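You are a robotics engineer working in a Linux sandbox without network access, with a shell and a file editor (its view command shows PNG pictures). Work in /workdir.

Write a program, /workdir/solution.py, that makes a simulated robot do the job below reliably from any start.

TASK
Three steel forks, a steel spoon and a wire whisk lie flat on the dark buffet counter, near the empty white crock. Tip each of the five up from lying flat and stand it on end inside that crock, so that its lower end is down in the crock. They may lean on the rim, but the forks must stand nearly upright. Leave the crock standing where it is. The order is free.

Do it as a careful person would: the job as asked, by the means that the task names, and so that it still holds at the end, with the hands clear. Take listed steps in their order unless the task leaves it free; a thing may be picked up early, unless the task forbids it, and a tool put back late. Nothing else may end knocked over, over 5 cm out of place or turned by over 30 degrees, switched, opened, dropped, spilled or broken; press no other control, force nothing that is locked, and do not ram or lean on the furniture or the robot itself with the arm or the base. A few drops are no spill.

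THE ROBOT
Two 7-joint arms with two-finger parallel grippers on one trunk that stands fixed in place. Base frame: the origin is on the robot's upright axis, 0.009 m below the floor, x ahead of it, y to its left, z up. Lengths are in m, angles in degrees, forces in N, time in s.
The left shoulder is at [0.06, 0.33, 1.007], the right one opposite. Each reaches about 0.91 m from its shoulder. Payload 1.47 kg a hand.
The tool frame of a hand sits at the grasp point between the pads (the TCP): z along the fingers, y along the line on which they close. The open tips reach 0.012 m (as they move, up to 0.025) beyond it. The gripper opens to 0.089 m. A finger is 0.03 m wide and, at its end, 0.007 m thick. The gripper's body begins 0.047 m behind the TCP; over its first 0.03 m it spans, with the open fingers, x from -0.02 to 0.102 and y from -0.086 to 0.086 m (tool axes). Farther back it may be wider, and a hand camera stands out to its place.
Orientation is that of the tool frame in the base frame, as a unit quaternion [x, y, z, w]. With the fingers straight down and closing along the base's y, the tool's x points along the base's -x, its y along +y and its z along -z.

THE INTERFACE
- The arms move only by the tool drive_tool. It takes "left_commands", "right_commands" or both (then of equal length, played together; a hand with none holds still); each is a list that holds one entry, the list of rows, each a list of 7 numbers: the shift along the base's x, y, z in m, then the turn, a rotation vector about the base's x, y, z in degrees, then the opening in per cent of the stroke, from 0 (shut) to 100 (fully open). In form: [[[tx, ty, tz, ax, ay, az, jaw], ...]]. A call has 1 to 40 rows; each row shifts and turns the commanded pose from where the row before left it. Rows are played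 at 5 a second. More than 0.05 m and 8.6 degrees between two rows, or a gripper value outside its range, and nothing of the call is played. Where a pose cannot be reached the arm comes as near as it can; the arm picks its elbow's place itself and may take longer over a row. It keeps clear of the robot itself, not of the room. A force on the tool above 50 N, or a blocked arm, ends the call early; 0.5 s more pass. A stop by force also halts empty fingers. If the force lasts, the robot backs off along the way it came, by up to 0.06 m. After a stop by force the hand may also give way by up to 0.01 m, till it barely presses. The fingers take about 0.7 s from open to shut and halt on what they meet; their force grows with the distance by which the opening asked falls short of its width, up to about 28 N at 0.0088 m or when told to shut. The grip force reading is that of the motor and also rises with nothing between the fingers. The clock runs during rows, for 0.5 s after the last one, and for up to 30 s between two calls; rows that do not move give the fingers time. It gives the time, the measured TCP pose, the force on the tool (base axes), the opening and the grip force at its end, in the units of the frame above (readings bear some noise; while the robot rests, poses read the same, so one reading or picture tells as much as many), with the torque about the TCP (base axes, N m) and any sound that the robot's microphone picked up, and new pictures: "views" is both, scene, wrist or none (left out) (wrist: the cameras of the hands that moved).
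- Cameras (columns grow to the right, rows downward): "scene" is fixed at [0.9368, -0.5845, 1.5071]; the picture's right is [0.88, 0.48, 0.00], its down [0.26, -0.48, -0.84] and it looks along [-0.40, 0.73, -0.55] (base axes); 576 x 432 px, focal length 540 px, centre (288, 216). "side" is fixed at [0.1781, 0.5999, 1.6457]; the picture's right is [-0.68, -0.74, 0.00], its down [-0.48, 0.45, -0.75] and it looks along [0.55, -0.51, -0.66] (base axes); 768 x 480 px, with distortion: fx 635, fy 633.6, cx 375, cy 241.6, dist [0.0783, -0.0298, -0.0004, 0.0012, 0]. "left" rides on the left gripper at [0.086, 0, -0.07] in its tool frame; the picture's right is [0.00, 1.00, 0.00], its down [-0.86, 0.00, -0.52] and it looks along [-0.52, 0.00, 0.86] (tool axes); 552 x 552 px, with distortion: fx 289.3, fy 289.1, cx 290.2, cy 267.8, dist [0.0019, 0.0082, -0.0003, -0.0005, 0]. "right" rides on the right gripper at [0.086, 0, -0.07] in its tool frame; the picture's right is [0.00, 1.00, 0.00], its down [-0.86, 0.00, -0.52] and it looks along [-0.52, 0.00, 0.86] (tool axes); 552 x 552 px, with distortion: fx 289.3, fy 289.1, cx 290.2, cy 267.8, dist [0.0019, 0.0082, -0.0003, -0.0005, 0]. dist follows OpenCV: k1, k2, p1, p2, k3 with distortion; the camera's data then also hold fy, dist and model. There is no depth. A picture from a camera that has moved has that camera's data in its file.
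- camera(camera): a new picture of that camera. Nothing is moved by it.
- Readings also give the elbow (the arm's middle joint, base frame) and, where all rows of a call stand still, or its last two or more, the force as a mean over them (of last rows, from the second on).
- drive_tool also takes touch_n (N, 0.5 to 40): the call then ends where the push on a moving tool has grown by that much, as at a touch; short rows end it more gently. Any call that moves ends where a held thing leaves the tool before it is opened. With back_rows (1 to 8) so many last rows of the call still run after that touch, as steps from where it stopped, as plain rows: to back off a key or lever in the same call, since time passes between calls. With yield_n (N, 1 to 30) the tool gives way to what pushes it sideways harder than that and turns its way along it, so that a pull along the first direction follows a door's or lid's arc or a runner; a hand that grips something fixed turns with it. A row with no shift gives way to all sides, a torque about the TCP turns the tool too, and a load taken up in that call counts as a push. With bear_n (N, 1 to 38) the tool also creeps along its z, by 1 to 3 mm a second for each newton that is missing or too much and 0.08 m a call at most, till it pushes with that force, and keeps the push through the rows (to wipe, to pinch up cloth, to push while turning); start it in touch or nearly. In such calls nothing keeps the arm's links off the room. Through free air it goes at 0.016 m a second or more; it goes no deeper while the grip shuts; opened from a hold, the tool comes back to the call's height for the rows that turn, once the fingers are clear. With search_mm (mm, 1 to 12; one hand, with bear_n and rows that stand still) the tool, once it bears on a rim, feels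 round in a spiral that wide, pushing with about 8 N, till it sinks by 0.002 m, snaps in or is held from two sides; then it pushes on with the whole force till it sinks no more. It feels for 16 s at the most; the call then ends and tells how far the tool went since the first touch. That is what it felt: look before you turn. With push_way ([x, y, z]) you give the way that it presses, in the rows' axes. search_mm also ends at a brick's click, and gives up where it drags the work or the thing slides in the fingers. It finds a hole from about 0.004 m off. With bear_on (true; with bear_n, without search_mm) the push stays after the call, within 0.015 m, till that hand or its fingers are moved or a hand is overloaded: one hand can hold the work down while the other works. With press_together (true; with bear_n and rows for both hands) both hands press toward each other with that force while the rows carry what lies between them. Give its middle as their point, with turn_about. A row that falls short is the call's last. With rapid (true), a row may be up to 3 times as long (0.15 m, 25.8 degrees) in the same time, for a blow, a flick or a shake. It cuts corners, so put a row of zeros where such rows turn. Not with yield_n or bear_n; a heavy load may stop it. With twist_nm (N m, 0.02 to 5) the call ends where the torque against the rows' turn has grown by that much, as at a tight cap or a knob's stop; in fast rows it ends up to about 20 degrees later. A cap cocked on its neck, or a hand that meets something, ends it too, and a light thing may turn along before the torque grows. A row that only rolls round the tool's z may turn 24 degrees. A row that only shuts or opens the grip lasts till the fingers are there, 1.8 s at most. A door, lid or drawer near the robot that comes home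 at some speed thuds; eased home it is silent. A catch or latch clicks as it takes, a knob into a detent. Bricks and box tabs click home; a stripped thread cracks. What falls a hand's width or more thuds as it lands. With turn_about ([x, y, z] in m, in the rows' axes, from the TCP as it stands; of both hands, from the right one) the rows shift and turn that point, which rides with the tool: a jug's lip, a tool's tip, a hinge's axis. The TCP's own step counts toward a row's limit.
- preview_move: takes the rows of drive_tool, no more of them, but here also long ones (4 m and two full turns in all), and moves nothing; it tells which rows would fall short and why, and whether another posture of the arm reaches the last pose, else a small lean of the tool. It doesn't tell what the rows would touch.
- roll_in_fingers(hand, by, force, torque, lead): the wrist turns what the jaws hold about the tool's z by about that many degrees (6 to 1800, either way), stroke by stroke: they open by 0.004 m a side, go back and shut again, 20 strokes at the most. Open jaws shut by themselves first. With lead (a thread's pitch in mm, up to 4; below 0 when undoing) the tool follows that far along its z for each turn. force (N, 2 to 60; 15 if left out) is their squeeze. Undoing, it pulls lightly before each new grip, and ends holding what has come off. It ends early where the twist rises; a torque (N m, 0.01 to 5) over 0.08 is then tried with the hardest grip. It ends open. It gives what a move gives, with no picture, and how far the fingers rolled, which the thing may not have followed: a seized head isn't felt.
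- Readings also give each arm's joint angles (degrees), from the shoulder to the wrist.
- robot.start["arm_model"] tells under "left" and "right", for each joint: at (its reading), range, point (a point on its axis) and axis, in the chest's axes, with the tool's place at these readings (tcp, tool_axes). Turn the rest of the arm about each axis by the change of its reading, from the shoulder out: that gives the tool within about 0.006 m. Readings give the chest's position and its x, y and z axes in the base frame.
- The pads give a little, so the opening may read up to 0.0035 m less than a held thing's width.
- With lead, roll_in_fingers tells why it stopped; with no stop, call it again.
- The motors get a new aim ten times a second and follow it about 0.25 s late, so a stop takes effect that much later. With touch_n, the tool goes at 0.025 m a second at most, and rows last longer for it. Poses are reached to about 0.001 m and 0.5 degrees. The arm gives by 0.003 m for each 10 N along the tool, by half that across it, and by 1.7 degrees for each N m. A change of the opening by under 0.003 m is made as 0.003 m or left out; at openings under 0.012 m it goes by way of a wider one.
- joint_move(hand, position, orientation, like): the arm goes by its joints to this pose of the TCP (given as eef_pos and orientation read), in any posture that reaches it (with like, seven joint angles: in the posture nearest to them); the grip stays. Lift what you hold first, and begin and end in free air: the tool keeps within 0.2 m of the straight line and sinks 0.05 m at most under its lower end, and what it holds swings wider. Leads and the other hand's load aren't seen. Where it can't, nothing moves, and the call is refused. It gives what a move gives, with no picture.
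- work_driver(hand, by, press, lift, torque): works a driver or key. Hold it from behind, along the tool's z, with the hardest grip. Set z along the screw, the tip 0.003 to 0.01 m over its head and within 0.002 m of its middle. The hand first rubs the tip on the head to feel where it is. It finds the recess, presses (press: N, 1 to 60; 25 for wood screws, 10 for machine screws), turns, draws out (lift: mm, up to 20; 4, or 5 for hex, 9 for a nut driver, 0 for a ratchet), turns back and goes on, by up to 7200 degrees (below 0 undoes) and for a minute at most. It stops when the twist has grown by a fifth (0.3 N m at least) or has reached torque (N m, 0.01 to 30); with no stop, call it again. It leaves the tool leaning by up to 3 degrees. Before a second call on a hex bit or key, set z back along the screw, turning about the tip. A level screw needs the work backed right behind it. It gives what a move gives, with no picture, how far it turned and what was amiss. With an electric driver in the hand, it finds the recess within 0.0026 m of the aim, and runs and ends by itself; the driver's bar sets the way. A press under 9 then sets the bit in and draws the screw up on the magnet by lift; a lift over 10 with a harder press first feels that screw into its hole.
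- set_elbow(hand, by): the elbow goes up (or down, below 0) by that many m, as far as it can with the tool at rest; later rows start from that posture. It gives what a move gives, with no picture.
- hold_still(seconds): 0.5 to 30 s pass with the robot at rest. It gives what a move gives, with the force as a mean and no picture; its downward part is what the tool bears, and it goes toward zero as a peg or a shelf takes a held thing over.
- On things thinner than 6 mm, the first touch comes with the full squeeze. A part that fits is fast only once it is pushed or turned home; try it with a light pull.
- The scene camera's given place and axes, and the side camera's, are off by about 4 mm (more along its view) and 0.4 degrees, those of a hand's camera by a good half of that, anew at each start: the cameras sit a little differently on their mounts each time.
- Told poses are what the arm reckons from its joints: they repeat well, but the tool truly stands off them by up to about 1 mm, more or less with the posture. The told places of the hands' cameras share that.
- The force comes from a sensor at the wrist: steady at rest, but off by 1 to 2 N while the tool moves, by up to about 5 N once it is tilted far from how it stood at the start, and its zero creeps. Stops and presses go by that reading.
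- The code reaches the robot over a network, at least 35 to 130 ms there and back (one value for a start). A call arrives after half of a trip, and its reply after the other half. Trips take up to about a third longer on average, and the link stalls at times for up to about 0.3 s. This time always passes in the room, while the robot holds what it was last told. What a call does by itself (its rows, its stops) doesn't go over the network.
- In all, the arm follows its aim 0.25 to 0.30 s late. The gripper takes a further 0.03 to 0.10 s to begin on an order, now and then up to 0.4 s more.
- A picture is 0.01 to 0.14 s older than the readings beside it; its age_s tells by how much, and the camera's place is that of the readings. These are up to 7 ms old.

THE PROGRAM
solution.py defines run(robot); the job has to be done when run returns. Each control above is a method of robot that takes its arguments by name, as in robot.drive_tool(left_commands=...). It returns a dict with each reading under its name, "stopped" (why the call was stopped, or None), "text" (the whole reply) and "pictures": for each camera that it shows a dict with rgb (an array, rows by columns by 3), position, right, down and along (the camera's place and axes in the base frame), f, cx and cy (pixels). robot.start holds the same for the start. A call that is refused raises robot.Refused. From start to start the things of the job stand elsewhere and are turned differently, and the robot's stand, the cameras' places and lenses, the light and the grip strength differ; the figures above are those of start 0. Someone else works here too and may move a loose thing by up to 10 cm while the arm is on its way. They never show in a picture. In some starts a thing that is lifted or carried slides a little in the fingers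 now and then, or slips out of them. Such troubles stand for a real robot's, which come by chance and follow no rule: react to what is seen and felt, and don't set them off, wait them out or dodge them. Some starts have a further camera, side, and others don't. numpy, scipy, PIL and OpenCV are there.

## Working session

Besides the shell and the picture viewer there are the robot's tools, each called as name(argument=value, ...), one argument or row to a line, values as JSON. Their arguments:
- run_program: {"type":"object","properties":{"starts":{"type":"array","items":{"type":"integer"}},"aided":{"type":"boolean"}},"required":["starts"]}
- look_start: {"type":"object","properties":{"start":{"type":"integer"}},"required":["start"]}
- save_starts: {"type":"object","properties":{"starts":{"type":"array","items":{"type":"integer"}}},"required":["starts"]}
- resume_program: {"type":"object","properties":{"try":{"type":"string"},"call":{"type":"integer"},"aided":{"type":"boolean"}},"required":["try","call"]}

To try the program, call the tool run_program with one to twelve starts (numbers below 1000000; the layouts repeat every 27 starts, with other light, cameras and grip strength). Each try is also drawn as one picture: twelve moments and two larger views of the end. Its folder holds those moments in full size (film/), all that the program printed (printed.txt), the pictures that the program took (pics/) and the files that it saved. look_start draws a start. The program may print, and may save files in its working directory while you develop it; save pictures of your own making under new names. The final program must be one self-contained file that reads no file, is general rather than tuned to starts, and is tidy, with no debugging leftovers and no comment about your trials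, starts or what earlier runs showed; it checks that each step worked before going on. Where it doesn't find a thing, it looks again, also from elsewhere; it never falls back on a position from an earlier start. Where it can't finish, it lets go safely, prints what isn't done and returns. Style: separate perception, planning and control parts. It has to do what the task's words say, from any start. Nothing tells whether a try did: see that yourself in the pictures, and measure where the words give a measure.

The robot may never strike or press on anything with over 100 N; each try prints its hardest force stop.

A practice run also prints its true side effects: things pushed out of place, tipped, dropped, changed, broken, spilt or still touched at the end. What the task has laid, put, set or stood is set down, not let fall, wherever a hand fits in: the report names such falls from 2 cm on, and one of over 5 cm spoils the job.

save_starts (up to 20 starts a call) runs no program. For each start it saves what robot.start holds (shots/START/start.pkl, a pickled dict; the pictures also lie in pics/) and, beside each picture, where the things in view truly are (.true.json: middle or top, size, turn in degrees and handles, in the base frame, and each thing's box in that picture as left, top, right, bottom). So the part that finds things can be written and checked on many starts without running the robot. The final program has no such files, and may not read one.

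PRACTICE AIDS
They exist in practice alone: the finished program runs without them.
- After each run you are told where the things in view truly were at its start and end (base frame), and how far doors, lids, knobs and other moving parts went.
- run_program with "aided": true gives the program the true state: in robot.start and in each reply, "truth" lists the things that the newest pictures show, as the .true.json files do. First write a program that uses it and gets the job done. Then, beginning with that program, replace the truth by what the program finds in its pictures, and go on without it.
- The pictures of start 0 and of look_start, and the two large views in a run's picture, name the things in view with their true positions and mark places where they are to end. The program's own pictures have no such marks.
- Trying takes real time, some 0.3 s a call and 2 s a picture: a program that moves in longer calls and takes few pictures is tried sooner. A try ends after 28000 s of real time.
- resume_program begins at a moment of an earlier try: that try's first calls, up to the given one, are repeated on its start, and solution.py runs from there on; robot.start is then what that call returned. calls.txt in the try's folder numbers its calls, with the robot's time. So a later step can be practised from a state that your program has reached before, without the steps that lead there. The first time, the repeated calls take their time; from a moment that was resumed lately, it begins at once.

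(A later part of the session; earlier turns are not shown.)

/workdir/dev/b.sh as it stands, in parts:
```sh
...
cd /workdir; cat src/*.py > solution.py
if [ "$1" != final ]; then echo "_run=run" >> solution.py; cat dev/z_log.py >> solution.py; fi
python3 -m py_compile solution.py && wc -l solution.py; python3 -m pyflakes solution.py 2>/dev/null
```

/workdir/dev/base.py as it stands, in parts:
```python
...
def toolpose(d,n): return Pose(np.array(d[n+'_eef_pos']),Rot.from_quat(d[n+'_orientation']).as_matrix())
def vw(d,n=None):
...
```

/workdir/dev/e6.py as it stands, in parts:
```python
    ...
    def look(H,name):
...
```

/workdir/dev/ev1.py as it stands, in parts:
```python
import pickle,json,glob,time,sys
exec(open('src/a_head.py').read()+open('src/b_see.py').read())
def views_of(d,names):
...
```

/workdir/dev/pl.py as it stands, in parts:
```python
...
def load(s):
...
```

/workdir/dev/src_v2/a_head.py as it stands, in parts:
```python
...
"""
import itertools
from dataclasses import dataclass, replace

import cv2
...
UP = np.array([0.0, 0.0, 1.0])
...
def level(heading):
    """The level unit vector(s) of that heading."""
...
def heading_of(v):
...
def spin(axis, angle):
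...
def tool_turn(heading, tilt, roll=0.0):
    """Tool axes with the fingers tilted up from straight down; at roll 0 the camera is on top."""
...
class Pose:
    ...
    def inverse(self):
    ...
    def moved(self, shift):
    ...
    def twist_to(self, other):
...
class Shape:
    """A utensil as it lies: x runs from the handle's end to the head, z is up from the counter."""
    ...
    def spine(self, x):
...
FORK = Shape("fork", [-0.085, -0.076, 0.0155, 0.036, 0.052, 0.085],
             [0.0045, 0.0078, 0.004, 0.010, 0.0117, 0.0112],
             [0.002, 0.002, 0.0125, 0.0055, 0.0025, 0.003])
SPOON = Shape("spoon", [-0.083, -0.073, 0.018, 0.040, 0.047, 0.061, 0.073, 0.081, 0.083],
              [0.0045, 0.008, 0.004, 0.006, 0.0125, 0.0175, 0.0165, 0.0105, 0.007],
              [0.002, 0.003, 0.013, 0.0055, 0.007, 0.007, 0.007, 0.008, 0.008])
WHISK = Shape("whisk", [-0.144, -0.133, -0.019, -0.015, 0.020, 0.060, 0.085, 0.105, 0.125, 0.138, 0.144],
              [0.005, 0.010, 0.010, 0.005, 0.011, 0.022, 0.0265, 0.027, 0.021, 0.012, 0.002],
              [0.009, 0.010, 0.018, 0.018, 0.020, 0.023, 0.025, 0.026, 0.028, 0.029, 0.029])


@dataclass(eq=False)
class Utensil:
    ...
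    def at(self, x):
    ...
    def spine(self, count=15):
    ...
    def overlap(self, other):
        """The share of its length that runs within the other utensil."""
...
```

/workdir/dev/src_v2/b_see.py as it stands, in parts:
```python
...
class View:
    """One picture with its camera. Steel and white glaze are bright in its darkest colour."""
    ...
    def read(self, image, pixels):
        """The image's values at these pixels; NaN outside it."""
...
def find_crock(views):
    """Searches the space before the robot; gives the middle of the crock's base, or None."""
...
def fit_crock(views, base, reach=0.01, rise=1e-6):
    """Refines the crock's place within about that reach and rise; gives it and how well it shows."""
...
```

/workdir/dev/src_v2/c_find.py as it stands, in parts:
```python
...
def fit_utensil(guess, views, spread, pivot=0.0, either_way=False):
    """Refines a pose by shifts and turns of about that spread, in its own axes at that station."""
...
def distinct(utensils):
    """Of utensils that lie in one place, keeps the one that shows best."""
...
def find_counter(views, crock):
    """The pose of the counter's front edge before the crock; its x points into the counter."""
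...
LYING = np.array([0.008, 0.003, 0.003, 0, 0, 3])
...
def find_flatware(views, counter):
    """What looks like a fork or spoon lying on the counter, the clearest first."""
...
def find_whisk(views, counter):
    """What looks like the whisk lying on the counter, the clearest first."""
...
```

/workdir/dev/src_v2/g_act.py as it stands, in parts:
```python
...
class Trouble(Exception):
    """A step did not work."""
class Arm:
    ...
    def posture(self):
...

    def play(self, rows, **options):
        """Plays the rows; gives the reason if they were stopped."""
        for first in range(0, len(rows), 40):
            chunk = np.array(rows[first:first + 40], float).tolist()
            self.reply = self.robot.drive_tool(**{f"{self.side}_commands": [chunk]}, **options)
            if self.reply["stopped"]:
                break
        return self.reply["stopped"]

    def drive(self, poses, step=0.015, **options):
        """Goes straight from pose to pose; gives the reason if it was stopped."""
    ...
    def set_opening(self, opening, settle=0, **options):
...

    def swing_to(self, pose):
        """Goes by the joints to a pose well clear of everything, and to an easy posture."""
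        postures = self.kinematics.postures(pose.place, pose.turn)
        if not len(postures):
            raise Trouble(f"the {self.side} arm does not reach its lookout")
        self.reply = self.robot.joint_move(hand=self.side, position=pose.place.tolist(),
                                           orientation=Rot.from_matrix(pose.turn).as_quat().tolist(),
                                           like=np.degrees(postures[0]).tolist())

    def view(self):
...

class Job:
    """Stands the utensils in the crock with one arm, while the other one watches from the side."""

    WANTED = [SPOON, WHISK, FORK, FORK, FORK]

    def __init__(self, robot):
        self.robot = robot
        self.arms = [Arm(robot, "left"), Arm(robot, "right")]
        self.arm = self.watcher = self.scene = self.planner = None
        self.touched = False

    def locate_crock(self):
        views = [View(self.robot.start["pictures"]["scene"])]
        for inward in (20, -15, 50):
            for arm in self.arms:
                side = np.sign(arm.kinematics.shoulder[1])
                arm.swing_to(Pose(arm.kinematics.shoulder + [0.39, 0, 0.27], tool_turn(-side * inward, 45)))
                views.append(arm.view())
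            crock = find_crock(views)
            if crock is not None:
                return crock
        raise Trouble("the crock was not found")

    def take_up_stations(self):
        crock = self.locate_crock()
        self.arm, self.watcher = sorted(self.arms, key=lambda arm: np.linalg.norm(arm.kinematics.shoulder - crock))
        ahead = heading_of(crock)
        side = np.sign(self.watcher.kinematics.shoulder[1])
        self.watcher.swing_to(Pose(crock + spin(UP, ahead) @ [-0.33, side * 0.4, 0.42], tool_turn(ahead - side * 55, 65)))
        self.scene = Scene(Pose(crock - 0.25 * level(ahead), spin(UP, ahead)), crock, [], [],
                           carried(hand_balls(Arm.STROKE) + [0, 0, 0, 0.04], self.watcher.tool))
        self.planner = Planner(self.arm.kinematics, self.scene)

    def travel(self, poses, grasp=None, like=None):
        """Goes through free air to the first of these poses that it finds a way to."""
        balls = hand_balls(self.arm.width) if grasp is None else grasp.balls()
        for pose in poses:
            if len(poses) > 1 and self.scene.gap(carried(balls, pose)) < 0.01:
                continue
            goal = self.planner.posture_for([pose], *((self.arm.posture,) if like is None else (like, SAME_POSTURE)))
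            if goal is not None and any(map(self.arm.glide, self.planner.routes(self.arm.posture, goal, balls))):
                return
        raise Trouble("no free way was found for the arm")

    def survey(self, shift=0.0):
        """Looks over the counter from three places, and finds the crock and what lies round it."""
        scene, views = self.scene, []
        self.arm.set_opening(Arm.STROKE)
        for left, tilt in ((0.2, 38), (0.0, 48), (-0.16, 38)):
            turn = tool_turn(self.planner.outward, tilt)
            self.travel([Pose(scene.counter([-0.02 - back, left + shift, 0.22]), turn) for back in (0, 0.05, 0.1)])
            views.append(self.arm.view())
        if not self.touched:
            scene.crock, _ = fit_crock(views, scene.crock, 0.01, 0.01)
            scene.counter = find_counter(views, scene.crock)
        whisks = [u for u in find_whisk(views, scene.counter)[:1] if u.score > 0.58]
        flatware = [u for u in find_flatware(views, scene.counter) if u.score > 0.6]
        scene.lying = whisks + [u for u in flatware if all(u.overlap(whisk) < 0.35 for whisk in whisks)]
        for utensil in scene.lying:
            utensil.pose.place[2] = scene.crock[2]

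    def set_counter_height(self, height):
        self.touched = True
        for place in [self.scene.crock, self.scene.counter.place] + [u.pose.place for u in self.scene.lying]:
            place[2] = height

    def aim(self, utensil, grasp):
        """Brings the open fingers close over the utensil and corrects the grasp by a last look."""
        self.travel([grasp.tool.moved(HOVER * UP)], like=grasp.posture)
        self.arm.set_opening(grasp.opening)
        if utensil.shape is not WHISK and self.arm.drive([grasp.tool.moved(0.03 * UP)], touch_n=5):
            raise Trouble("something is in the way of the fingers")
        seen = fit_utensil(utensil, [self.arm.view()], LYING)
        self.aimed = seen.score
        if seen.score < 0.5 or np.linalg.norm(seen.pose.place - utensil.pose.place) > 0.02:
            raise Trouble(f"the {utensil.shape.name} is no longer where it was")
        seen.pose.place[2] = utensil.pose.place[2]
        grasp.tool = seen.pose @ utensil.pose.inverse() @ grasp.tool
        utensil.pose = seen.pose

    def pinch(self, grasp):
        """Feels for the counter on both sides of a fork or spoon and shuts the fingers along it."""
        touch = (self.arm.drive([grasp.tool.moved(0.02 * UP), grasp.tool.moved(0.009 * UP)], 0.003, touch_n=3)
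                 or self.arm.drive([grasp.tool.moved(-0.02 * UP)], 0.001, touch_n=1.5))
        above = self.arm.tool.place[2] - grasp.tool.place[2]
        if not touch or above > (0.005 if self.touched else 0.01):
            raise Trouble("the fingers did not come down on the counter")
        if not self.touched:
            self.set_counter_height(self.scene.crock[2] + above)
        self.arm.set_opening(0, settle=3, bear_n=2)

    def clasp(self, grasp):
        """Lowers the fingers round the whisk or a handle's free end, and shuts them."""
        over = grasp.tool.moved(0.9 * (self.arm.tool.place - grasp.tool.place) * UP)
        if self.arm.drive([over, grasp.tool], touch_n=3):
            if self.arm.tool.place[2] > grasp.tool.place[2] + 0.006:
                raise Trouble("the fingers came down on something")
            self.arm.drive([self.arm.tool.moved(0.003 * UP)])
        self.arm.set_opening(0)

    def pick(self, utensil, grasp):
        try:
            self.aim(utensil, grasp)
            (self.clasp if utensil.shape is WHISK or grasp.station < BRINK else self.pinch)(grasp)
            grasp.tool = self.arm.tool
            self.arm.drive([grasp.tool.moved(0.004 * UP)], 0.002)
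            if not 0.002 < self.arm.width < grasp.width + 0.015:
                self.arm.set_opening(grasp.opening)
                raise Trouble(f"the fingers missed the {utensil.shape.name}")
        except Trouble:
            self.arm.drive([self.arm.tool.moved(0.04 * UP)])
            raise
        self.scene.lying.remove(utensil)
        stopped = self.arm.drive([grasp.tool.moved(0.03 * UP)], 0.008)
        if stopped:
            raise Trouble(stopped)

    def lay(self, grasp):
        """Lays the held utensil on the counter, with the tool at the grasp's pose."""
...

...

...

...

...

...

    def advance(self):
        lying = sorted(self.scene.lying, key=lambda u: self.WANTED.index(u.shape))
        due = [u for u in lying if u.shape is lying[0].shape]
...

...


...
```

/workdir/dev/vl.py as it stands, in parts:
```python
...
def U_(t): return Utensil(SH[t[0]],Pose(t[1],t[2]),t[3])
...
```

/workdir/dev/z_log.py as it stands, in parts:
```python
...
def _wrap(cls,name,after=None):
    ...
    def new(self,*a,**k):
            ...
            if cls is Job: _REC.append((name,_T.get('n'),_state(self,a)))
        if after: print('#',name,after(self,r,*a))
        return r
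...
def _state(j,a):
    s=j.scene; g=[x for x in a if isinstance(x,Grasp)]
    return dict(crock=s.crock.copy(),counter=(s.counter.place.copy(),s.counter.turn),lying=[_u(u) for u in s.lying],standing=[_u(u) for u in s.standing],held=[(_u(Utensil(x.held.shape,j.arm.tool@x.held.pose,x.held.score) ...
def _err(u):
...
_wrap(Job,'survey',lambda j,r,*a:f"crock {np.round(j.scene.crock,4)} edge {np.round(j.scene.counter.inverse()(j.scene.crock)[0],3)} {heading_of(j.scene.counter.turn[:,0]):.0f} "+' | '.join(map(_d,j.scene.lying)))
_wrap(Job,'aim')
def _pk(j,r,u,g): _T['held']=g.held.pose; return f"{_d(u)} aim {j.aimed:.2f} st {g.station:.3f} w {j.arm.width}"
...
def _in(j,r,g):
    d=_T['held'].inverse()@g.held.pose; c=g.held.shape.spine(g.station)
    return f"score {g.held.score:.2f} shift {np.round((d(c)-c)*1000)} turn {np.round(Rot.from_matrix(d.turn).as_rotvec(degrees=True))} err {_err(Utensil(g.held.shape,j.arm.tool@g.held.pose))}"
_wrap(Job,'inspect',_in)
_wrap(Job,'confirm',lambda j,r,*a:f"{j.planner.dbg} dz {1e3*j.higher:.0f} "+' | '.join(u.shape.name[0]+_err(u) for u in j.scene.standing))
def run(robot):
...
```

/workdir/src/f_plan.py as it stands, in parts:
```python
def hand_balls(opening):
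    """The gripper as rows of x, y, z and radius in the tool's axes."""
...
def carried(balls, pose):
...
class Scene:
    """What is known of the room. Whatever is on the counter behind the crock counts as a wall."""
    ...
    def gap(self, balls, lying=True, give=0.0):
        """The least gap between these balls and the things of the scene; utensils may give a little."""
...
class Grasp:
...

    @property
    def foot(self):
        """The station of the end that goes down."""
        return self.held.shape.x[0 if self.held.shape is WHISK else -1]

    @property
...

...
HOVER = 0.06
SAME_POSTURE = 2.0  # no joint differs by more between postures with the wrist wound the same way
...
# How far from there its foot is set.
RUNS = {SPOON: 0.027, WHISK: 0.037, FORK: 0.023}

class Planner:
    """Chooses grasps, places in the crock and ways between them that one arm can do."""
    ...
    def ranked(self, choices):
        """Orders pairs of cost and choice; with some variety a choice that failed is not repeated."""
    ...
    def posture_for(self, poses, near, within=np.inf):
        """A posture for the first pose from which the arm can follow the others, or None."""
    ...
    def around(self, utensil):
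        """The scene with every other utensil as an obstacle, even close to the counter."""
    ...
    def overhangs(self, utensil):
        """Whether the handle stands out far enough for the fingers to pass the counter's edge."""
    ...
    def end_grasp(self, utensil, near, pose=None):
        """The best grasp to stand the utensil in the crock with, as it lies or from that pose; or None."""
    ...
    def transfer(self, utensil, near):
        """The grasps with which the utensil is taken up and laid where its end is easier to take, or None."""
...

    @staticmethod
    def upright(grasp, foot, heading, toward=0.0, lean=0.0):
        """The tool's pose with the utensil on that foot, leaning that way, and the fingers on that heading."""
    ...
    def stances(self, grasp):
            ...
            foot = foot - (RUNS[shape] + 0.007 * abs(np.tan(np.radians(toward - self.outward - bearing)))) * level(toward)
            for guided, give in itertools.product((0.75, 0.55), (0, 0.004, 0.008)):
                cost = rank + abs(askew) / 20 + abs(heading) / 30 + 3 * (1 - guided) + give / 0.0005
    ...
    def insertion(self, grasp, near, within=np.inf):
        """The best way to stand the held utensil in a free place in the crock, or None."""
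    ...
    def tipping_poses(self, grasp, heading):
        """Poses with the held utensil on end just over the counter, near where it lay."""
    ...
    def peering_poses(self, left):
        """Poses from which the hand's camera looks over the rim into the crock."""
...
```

```bash
cd /workdir && python3 - <<'E'
s=open('src/f_plan.py').read()
s=s.replace('WHISK: 0.037','WHISK: 0.039').replace('itertools.product((0.75, 0.55), (0, 0.004, 0.008))','itertools.product((0.75, 0.33 if shape is WHISK else 0.55), (0, 0.004, 0.008))')
open('src/f_plan.py','w').write(s)
E
timeout 570 python3 dev/pl.py 0 5 6 10 2 | cut -c1-200
cat > dev/t2.py <<'E'
exec(open('dev/vl.py').read().split("if __name__")[0])
np.set_printoptions(precision=2,suppress=True,linewidth=200)
for run in sorted(glob.glob('runs/019*')):
    R=pickle.load(open(run+'/log.pkl','rb')); pics=[]; k=0
    for name,n,d in R:
        if name=='pic': pics.append(d)
        if name=='pick': k=0
        if name=='inspect':
            k+=1
            if k>2: continue
            u=U_(d['held'][0][0]); st=d['held'][0][1]; V=[vw(p) for p in pics[-2:]]; tool=toolpose(pics[-2],pics[-2]['side'])
            c=np.array([0,0,0.027 if u.shape is WHISK else 0.007])
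            if u.shape is WHISK: c=WHISK.spine(0.0)
            t=min([t for t in d['truth'] if t['name']==u.shape.name],key=lambda t:np.linalg.norm(t['centre']-u.pose(c)))
            piv=u.shape.spine(st)
            def pitched(a): 
                T=u.pose.turn@spin([0,1,0],a); return Utensil(u.shape,Pose(u.pose(piv)-T@piv,T))
            A=np.arange(-30,30,0.5); a0=A[np.argmin([abs(pitched(a).pose.inverse()(t['centre'])[2]-c[2]) for a in A])]
            out=[]
            for views in (V[:1],V):
                out.append(np.array([fit_utensil(pitched(a0+a),views,np.array([0.003,0.002,0.002,2,0,2]),st,True).score for a in (-24,-16,-8,-4,0,4,8,16,24)]))
            print(run[14:],u.shape.name[0],k,a0,*[(100*o).round().astype(int) for o in out])
E
python3 dev/t2.py | sort -k2,2 -k3,3
```

```text
0 s>6 S38[-45,-10,10,55,8,0] W35[45,-10,14,33,8,0] f>7 F38[180,0,8,75,8,0] f>2 F38[119,-20,8,75,8,0] f>3 F38[-119,20,8,75,8,0]
5 s>5 S45[-45,-40,12,75,8,0] W35[45,0,14,33,0,0] f>5 F45[125,-50,8,75,8,0] f>5 F30[180,0,8,55,0,0] f>15 F45[-125,50,8,75,8,0]
6 s>4 S45[-45,-40,12,75,0,0] W35[45,0,14,33,0,0] f>4 F45[125,-50,8,75,8,0] f>5 F30[180,0,8,55,0,0] f>6 F45[-125,50,8,75,8,0]
10 s>8 S45[-45,-40,12,75,0,0] W35[45,0,14,33,0,0] f>4 F45[125,-50,8,75,0,0] f>4 F30[180,0,8,55,0,0] f>9 F45[-125,50,8,75,0,0]
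2 s>10 S45[-45,-40,12,75,8,0] C0[45,0,14,75,0,0] f>3 F45[125,-50,8,75,8,0] f>2 F30[180,0,8,55,0,0] f>4 F45[-125,50,8,75,8,0]
16 f 1 -1.5 [49 52 53 55 58 57 65 65 50] [35 36 39 40 37 40 42 38 35]
16 f 1 3.0 [60 62 67 68 63 59 61 56 48] [33 32 36 39 35 36 33 31 26]
2 f 1 0.5 [53 59 64 64 63 66 62 53 54] [28 29 34 35 34 35 34 31 29]
2 f 1 0.5 [56 61 61 62 64 66 65 59 51] [36 35 38 42 43 44 42 36 34]
7 f 1 -4.5 [62 59 59 65 64 64 70 69 68] [33 33 37 36 38 39 40 38 35]
7 f 1 0.5 [56 57 56 60 63 60 64 62 53] [36 37 42 42 43 40 39 37 34]
8 f 1 1.0 [56 56 63 64 70 71 69 67 67] [30 27 29 31 37 39 37 36 34]
16 f 2 -1.5 [58 59 60 61 58 63 59 66 65] [32 32 34 39 36 38 37 38 34]
16 f 2 1.0 [55 56 50 55 56 57 59 64 56] [29 31 32 35 36 35 34 35 32]
2 f 2 -0.5 [59 61 57 59 60 61 60 62 55] [29 30 33 35 35 36 35 37 36]
2 f 2 -7.5 [63 68 62 63 66 66 70 74 71] [42 42 45 45 48 44 43 45 46]
7 f 2 -1.0 [64 69 68 55 63 63 62 70 67] [40 41 44 45 44 42 43 48 41]
7 f 2 -5.0 [60 56 58 57 57 60 62 65 53] [30 30 36 34 33 35 36 35 32]
8 f 2 -2.0 [54 65 74 73 68 76 76 71 61] [26 32 40 40 41 42 40 34 33]
0 s 1 1.0 [36 37 61 63 62 55 57 60 55] [31 36 35 37 35 36 35 33 32]
10 s 1 4.0 [35 39 37 40 38 36 38 42 34] [31 30 32 34 36 36 36 36 30]
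16 s 1 1.5 [50 47 52 67 61 55 46 45 43] [36 37 39 48 44 42 42 34 34]
2 s 1 4.5 [48 44 50 54 47 43 42 36 33] [31 33 35 37 35 36 35 28 27]
5 s 1 1.0 [34 42 48 53 58 50 46 42 32] [31 30 36 39 40 37 36 34 31]
6 s 1 3.0 [43 49 49 55 55 49 45 40 42] [36 36 37 42 42 35 38 35 35]
7 s 1 0.5 [49 46 54 57 54 47 52 50 44] [38 38 39 39 37 34 35 33 30]
8 s 1 2.5 [48 61 61 68 66 69 74 67 47] [45 41 41 41 42 42 42 41 29]
0 s 2 0.0 [43 53 58 66 68 62 58 40 39] [22 25 27 30 32 30 30 22 22]
10 s 2 1.0 [48 46 62 71 73 71 64 65 58] [26 26 36 46 45 43 38 40 34]
16 s 2 1.0 [53 59 72 77 78 71 67 68 58] [33 33 44 48 45 41 39 36 29]
2 s 2 2.5 [40 53 69 70 73 74 69 57 53] [31 28 37 39 40 38 36 29 23]
5 s 2 0.5 [41 55 58 63 65 64 57 50 47] [29 26 33 40 39 37 34 31 29]
6 s 2 1.5 [46 56 67 67 72 70 67 52 46] [34 32 40 45 43 41 37 34 29]
7 s 2 -0.5 [54 52 64 73 74 74 73 64 63] [29 32 37 42 41 39 37 37 29]
8 s 2 0.5 [54 53 72 72 77 77 68 60 50] [36 38 54 62 64 60 52 47 39]
0 w 1 -3.0 [47 63 63 64 61 65 61 58 59] [32 35 35 47 57 60 41 17 28]
10 w 1 3.5 [58 67 53 55 56 54 56 53 60] [22 48 64 74 65 33 36 31 36]
16 w 1 -23.0 [ 6  4 32 32 34 37 42 38 41] [ 2  6 22 20 20 31 36 22 21]
2 w 1 5.0 [35 40 46 58 53 53 46 45 38] [17 18 52 53 40 24 26 18 15]
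5 w 1 -30.0 [30 27 28 39 48 54 61 55 52] [26 39 38 43 48 52 40 29 47]
6 w 1 12.0 [49 51 57 59 57 55 54 53 53] [42 52 45 28 15 16 21 24 29]
7 w 1 6.5 [36 48 64 60 54 51 42 41 37] [25 32 51 38 19 24 27 14 14]
8 w 1 3.5 [37 48 54 53 55 51 47 42 40] [16 27 45 53 41 40 43 27 28]
16 w 2 -2.5 [17 51 32 36 45 46 39 34 37] [25 30 35 46 51 48 31 27 26]
2 w 2 6.0 [32 48 55 50 54 44 43 39 30] [29 34 54 52 39 24 23 26 12]
5 w 2 -22.5 [33 30 35 40 41 47 48 56 50] [14 33 25 33 31 30 30 33 37]
7 w 2 11.0 [40 54 57 54 50 44 45 39 28] [35 50 56 39 26 27 25 35 19]
8 w 2 1.5 [30 41 54 54 56 51 45 43 43] [20 32 39 44 54 40 42 43 42]
```

```bash
cd /workdir && python3 - <<'E'
s=open('src/g_act.py').read()
s=s.replace('''    def play(self, rows''','''    @property
    def holding(self):
        return self.jaw == 0 and self.width > 0.002

    def play(self, rows''')
s=s[:s.index('class Job')]+'''class Job:
    """Stands the utensils in the crock with one arm, while the other one watches from the side."""

    WANTED = [SPOON, WHISK, FORK, FORK, FORK]

    def __init__(self, robot):
        self.robot = robot
        self.arms = [Arm(robot, "left"), Arm(robot, "right")]
        self.arm = self.watcher = self.scene = self.planner = None
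        self.touched = False

    def locate_crock(self):
        views = [View(self.robot.start["pictures"]["scene"])]
        for inward in (20, -15, 50):
            for arm in self.arms:
                arm.swing_to(arm.lookout(inward))
                views.append(arm.view())
            crock = find_crock(views)
            if crock is not None:
                return crock
        raise Trouble("the crock was not found")

    def take_up_stations(self):
        crock = self.locate_crock()
        self.arm, self.watcher = sorted(self.arms, key=lambda arm: np.linalg.norm(arm.kinematics.shoulder - crock))
        ahead = heading_of(crock)
        side = np.sign(self.watcher.kinematics.shoulder[1])
        self.watcher.swing_to(Pose(crock + spin(UP, ahead) @ [-0.33, side * 0.4, 0.42], tool_turn(ahead - side * 55, 65)))
        self.scene = Scene(Pose(crock - 0.25 * level(ahead), spin(UP, ahead)), crock, [], [],
                           carried(hand_balls(Arm.STROKE) + [0, 0, 0, 0.04], self.watcher.tool))
        self.planner = Planner(self.arm.kinematics, self.scene)

    def travel(self, poses, grasp=None, like=None):
        """Goes through free air to the first of these poses that it finds a way to."""
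        balls = hand_balls(self.arm.width) if grasp is None else grasp.balls()
        for pose in poses:
            if len(poses) > 1 and self.planner.around(None).gap(carried(balls, pose), False) < 0.01:
                continue
            goal = self.planner.posture_for([pose], *((self.arm.posture,) if like is None else (like, SAME_POSTURE)))
            routes = [] if goal is None else self.planner.routes(self.arm.posture, goal, balls)
            if any(map(self.arm.glide, itertools.islice(routes, 12))):
                return
        raise Trouble("no free way was found for the arm")

    def withdraw(self):
        """Takes the hand up and back from the counter, and the arm into an easy posture."""
        tool, lookout = self.arm.tool, self.arm.lookout(0)
        try:
            self.travel([lookout])
        except Trouble:
            self.arm.drive([tool.moved(0.04 * UP - 0.04 * tool.turn[:, 2]), Pose(lookout.place, tool.turn)], 0.03)
        self.arm.swing_to(lookout)

    def check_crock(self, views):
        """Finds the crock again if it has been moved; gives whether it stands where it was."""
        scene = self.scene
        crock, score = fit_crock(views, scene.crock)
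        if score < 0.4:
            crock, score = fit_crock(views, scene.crock, 0.05)
        shift = crock - scene.crock
        self.crock_dbg = np.round(shift * 1e3, 1), round(score, 2)
        if score < 0.4 or np.linalg.norm(shift) < 0.012 / len(views):
            return True
        scene.crock = crock
        for utensil in scene.standing:
            utensil.pose = utensil.pose.moved(shift)
        return False

    def survey(self, shift=0.0):
        """Looks over the counter from three places, and finds the crock and what lies round it."""
        scene, views = self.scene, []
        self.arm.set_opening(Arm.STROKE)
        for left, tilt in ((0.2, 38), (0.0, 48), (-0.16, 38)):
            turn = tool_turn(self.planner.outward, tilt)
            self.travel([Pose(scene.counter([-0.02 - back, left + shift, 0.22]), turn) for back in (0, 0.05, 0.1)])
            views.append(self.arm.view())
        if self.touched:
            self.check_crock(views)
        else:
            scene.crock, _ = fit_crock(views, scene.crock, 0.01, 0.01)
            scene.counter = find_counter(views, scene.crock)
        scene.lying = find_utensils(views, scene.counter, scene.lying, self.missing())
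        if len(scene.lying + scene.standing) > len(self.WANTED):
            scene.standing = [utensil for utensil in scene.standing if utensil.score > 0]

    def missing(self):
        """The kinds of the utensils that have not been seen standing in the crock."""
        done = Counter(utensil.shape for utensil in self.scene.standing if utensil.score > 0) if self.scene else {}
        return list((Counter(self.WANTED) - Counter(done)).elements())

    def set_counter_height(self, height):
        self.touched = True
        for place in [self.scene.crock, self.scene.counter.place] + [u.pose.place for u in self.scene.lying]:
            place[2] = height

    def aim(self, utensil, grasp):
        """Brings the open fingers close over the utensil and corrects the grasp by a last look."""
        self.travel([grasp.tool.moved(HOVER * UP)], like=grasp.posture)
        if utensil.shape is not WHISK:
            self.arm.set_opening(grasp.opening)
            if self.arm.drive([grasp.tool.moved(0.03 * UP)], touch_n=5):
                raise Trouble("something is in the way of the fingers")
        seen = fit_utensil(utensil, [self.arm.view()], LYING)
        self.aimed = seen.score
        if seen.score < 0.45 or np.linalg.norm(seen.pose.place - utensil.pose.place) > 0.02:
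            raise Trouble(f"the {utensil.shape.name} is no longer where it was")
        if utensil.shape is WHISK:
            self.arm.set_opening(grasp.opening)
        seen.pose.place[2] = utensil.pose.place[2]
        grasp.tool = seen.pose @ utensil.pose.inverse() @ grasp.tool
        utensil.pose = seen.pose

    def pinch(self, grasp):
        """Feels for the counter on both sides of the utensil and shuts the fingers along it."""
        over = grasp.tool.moved(0.7 * (self.arm.tool.place - grasp.tool.place) * UP)
        touch = (self.arm.drive([over, grasp.tool.moved(0.009 * UP)], 0.003, touch_n=3)
                 or self.arm.drive([grasp.tool.moved(-0.02 * UP)], 0.001, touch_n=1.5))
        above = self.arm.tool.place[2] - grasp.tool.place[2]
        if not touch or above > (0.005 if self.touched else 0.01):
            raise Trouble("the fingers did not come down on the counter")
        if not self.touched:
            self.set_counter_height(self.scene.crock[2] + above)
        self.arm.set_opening(0, settle=3, bear_n=2)

    def clasp(self, grasp):
        """Lowers the fingers round the whisk's wires or a handle's free end, and shuts them."""
        over = grasp.tool.moved(0.9 * (self.arm.tool.place - grasp.tool.place) * UP)
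        if self.arm.drive([over, grasp.tool], touch_n=3):
            if self.arm.tool.place[2] > grasp.tool.place[2] + 0.006:
                raise Trouble("the fingers came down on something")
            self.arm.drive([self.arm.tool.moved(0.003 * UP)])
        self.arm.set_opening(0)

    def pick(self, utensil, grasp):
        try:
            self.aim(utensil, grasp)
            (self.pinch if grasp.grounded else self.clasp)(grasp)
            grasp.tool = self.arm.tool
            self.arm.drive([grasp.tool.moved(0.004 * UP)], 0.002)
            if not self.arm.holding or self.arm.width > grasp.width + 0.02:
                self.arm.set_opening(grasp.opening)
                raise Trouble(f"the fingers missed the {utensil.shape.name}")
        except Trouble:
            self.arm.drive([self.arm.tool.moved(0.04 * UP)])
            raise
        self.scene.lying.remove(utensil)
        if not grasp.by_wires and self.arm.drive([grasp.tool.moved(0.03 * UP)], 0.008):
            raise Trouble(f"the {utensil.shape.name} did not come up with the fingers")

    def lay(self, grasp):
        """Lays the held utensil on the counter, with the tool at the grasp's pose."""
        self.travel([grasp.tool.moved(0.03 * UP)], grasp, grasp.posture)
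        self.arm.drive([grasp.tool], 0.004, touch_n=2.5)
        laid = grasp.tool @ grasp.held.pose
        place = np.append(laid.place[:2], self.scene.crock[2])
        self.scene.lying.append(Utensil(grasp.held.shape, Pose(place, spin(UP, heading_of(laid.turn[:, 0])))))
        self.arm.set_opening(grasp.opening)
        self.arm.drive([grasp.tool.moved(HOVER * UP)])

    def shift(self, utensil, grasp, laid):
        """Moves the utensil to another place on the counter."""
        self.pick(utensil, grasp)
        laid.tool.place[2] = grasp.tool.place[2]
        self.lay(laid)

    def inspect(self, grasp):
        """Checks the hold and the crock's place; gives whether both are still as they were."""
        watched = self.watcher.view()
        steady = self.check_crock([watched])
        if grasp.by_wires:
            before, tool = grasp.held, self.arm.tool
            seen = fit_hanging_whisk(Utensil(WHISK, tool @ before.pose), [self.arm.view(), watched], grasp.station)
            if np.linalg.norm(seen.at(grasp.foot) - tool(before.at(grasp.foot))) > 0.008 and seen.score > 0.35:
                grasp.held, steady = Utensil(WHISK, tool.inverse() @ seen.pose, seen.score), False
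        if not self.arm.holding:
            raise Trouble(f"the {grasp.held.shape.name} slipped out of the fingers")
        return steady

    def plan_insertion(self, grasp, within=np.inf):
        plan = self.planner.insertion(grasp, self.arm.posture, within)
        if plan is None:
            raise Trouble("no free place was found in the crock")
        return plan

    def lower(self, plan):
        """Sets the utensil on the crock's floor and leans it over; backs out and gives False if blocked."""
        lowest = plan.way_in[-1]
        if not self.arm.drive(plan.way_in[1:-1], 0.005, touch_n=2):
            self.arm.drive([lowest.moved(-0.012 * UP)], 0.001, touch_n=1.5)
        self.higher = higher = self.arm.tool.place[2] - lowest.place[2] + 0.0015
        if self.arm.holding and higher < 0.018:
            self.arm.drive([self.arm.tool.moved(0.0015 * UP)])
            self.arm.drive([pose.moved(higher * UP) for pose in plan.way_over], 0.002, touch_n=1.2)
            return True
        passed = [pose for pose in plan.way_in[1:] if pose.place[2] > self.arm.tool.place[2]]
        self.arm.drive(passed[::-1] + plan.way_in[:1], 0.01)
        return False

    def stand(self, utensil, grasp):
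        """Takes the utensil by its end, tips it up and stands it in the crock."""
        self.pick(utensil, grasp)
        plan = self.plan_insertion(grasp)
        self.travel(self.planner.tipping_poses(grasp, heading_of(plan.way_in[0].turn[:, 2])), grasp, plan.posture)
        for attempt in range(5):
            self.travel(plan.way_in[:1], grasp, plan.posture)
            if self.inspect(grasp) or attempt >= 2:
                if self.lower(plan):
                    self.arm.set_opening(self.arm.width + grasp.slack)
                    self.arm.drive(plan.way_out, 0.01)
                if not self.arm.holding:
                    return self.confirm(plan.standing)
                self.planner.variety += 2
            plan = self.plan_insertion(grasp, SAME_POSTURE)
        raise Trouble("the way into the crock is blocked")

    def confirm(self, expected):
        """Looks from two sides whether the utensil stands in the crock as it was meant to."""
        self.scene.standing.append(expected)
        self.arm.set_opening(Arm.STROKE)
        views = []
        for left in (0.07, -0.07):
            self.travel(self.planner.peering_poses(left))
            views.append(self.arm.view())
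        self.check_crock(views)
        seen = find_standing(expected, views)
        self.stood = seen and (round(seen.score, 2), np.round(1e3 * (seen.pose.place - expected.pose.place)))
        if seen is None:
            raise Trouble(f"the {expected.shape.name} is not seen standing where it was set")
        self.scene.standing[-1] = seen

    def advance(self):
        """Does the next step; if it fails with the utensil in hand, lays that back where it was."""
        step = self.planner.next_step(self.arm.posture)
        if step is None:
            raise Trouble("nothing that is left can be taken")
        utensil, grasp, laid = step
        try:
            if laid:
                self.shift(utensil, grasp, laid)
            else:
                self.stand(utensil, grasp)
        finally:
            if self.arm.holding:
                self.lay(grasp)

    def let_go(self):
        """Sets a held thing down on whatever is under it."""
        if self.arm.holding:
            self.arm.drive([self.arm.tool.moved(-0.3 * UP)], 0.005, touch_n=2)
            self.arm.set_opening(self.arm.width + 0.02)

    def work(self):
        self.take_up_stations()
        self.survey()
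        failures = 0
        for _ in range(40):
            if not self.missing() or failures > 5:
                break
            try:
                if failures:
                    self.let_go()
                    if failures > 1:
                        self.withdraw()
                    self.survey((0.0, 0.06, -0.06)[(failures - 1) % 3])
                self.planner.variety = 2 * max(0, failures - 1)
                self.advance()
                failures = 0
            except (Trouble, self.robot.Refused) as trouble:
                print(f"Looking again: {trouble}")
                failures += 1
        self.let_go()
        self.withdraw()


def run(robot):
    job = Job(robot)
    try:
        job.work()
    except (Trouble, robot.Refused) as trouble:
        print(f"Stopped: {trouble}")
    for shape in job.missing():
        print(f"Not done: a {shape.name} is not known to stand in the crock")
    if not job.missing():
        print("All five stand in the crock")
'''
s=s.replace('''    def swing_to(self, pose):''','''    def lookout(self, inward):
        """A pose high before the shoulder, clear of the counter, looking that far inward."""
        shoulder = self.kinematics.shoulder
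        return Pose(shoulder + [0.39, 0, 0.27], tool_turn(-np.sign(shoulder[1]) * inward, 45))

    def swing_to(self, pose):''')
s=s.replace("    WANTED = [SPOON, WHISK, FORK, FORK, FORK]\n\n","").replace("self.WANTED","WANTED")
open('src/g_act.py','w').write(s)

s=open('src/a_head.py').read()
s=s.replace('import itertools\n','import itertools\nfrom collections import Counter\n')
s=s.replace('''0.028, 0.029, 0.029])
''','''0.028, 0.029, 0.029])
HANDLE_END = Shape("handle's end", [-0.018, -0.009, 0.018], [0.0045, 0.0078, 0.0067], [0.0, 0.0, 0.003])
WANTED = [SPOON, WHISK, FORK, FORK, FORK]  # in the order in which they go into the crock
''')
open('src/a_head.py','w').write(s)

s=open('src/c_find.py').read()
s=s.rstrip('\n')+'''


def find_utensils(views, counter, known, missing):
    """Those of the missing utensils that lie on the counter; one that is known may show less clearly."""
    found = [fit_utensil(utensil, views, LYING) for utensil in known]
    for utensil in found:
        utensil.score += 0.12 * (utensil.score < 0.6)
    found += find_flatware(views, counter) + (find_whisk(views, counter) if WHISK in missing else [])
    whisks = distinct(u for u in found if u.shape is WHISK and u.score > 0.58)[:missing.count(WHISK)]
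    flatware = distinct(u for u in found if u.shape is not WHISK and u.score > 0.6
                        and all(u.overlap(whisk) < 0.35 for whisk in whisks))
    for utensil in found:
        utensil.pose.place[2] = counter.place[2]
    return whisks + flatware[:len(missing) - missing.count(WHISK)]


def fit_hanging_whisk(whisk, views, station):
    """The whisk as it hangs from the fingers at that station, where it may have swung."""
    pivot = WHISK.spine(station)
    guesses = [Utensil(WHISK, whisk.pose @ Pose(pivot - turn @ pivot, turn)) for turn in spin([0, 1, 0], [0, -10, -20, 8])]
    return max((fit_utensil(guess, views, np.array([0.004, 0.002, 0.002, 0, 4, 2]), station) for guess in guesses),
               key=lambda seen: seen.score - np.linalg.norm(whisk.pose.twist_to(seen.pose)) / 300)


def find_standing(expected, views):
    """The utensil as it stands in the crock, or None if it does not show near that pose."""
    shape = expected.shape
    if shape is WHISK:
        seen = fit_utensil(expected, views, np.array([0.002, 0.004, 0.004, 0, 4, 4]), shape.x[0])
        return seen if seen.score > 0.3 else None
    end = Pose(shape.spine(shape.x[0]) - HANDLE_END.spine(HANDLE_END.x[0]), np.eye(3))
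    seen = fit_utensil(Utensil(HANDLE_END, expected.pose @ end), views, np.array([0.003, 0.005, 0.003, 12, 0, 2]),
                       either_way=True)
    return replace(expected, score=seen.score) if seen.score > 0.25 else None

'''
open('src/c_find.py','w').write(s)

s=open('src/f_plan.py').read()
s=s.replace('''    @staticmethod
    def upright''','''    def next_step(self, near):
        """The utensil to take next, its grasp and, unless it goes into the crock, where to lay it; or None."""
        lying = self.ranked((WANTED.index(u.shape) * 5 - self.overhangs(u), u) for u in self.scene.lying)
        due = [u for u in lying if u.shape is lying[0].shape]
        in_the_way = [u for u in lying if u not in due and u.shape is not WHISK and not self.overhangs(u)]
        for to_stand, to_move in ((due, due + in_the_way), (lying, [])):
            for utensil in to_stand:
                grasp = self.end_grasp(utensil, near)
                if grasp:
                    return utensil, grasp, None
            for utensil in to_move:
                grasps = self.transfer(utensil, near)
                if grasps:
                    return utensil, *grasps
        return None

    @staticmethod
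    def upright''')
open('src/f_plan.py','w').write(s)

s=open('dev/z_log.py').read()
s=s.replace('''return f"score {g.held.score:.2f}''','''return f"{r} crock {j.crock_dbg} score {g.held.score:.2f}''')
s=s.replace('''dz {1e3*j.higher:.0f} "''','''dz {1e3*j.higher:.0f} {j.stood} crock {j.crock_dbg} "''')
s=s.replace('''print('#',name,after(self,r,*a))''','''print('#',name,after(self,r,*a).replace('array','').replace('np.float64','').replace('np.float32','').replace('(','').replace(')','').replace('.,','').replace('.]',']'))''')
s=s.replace("outward=j.planner.outward)","outward=j.planner.outward,q=j.arm.posture)")
s=s.replace("_wrap(Job,'aim')","_wrap(Job,'aim'); _wrap(Job,'advance')")
s=s.replace("""w {j.arm.width}\"""","""w {j.arm.width} {_err(Utensil(u.shape,j.arm.tool@g.held.pose))}\"""")
open('dev/z_log.py','w').write(s)
E
dev/b.sh
```

```text
1301 solution.py
```

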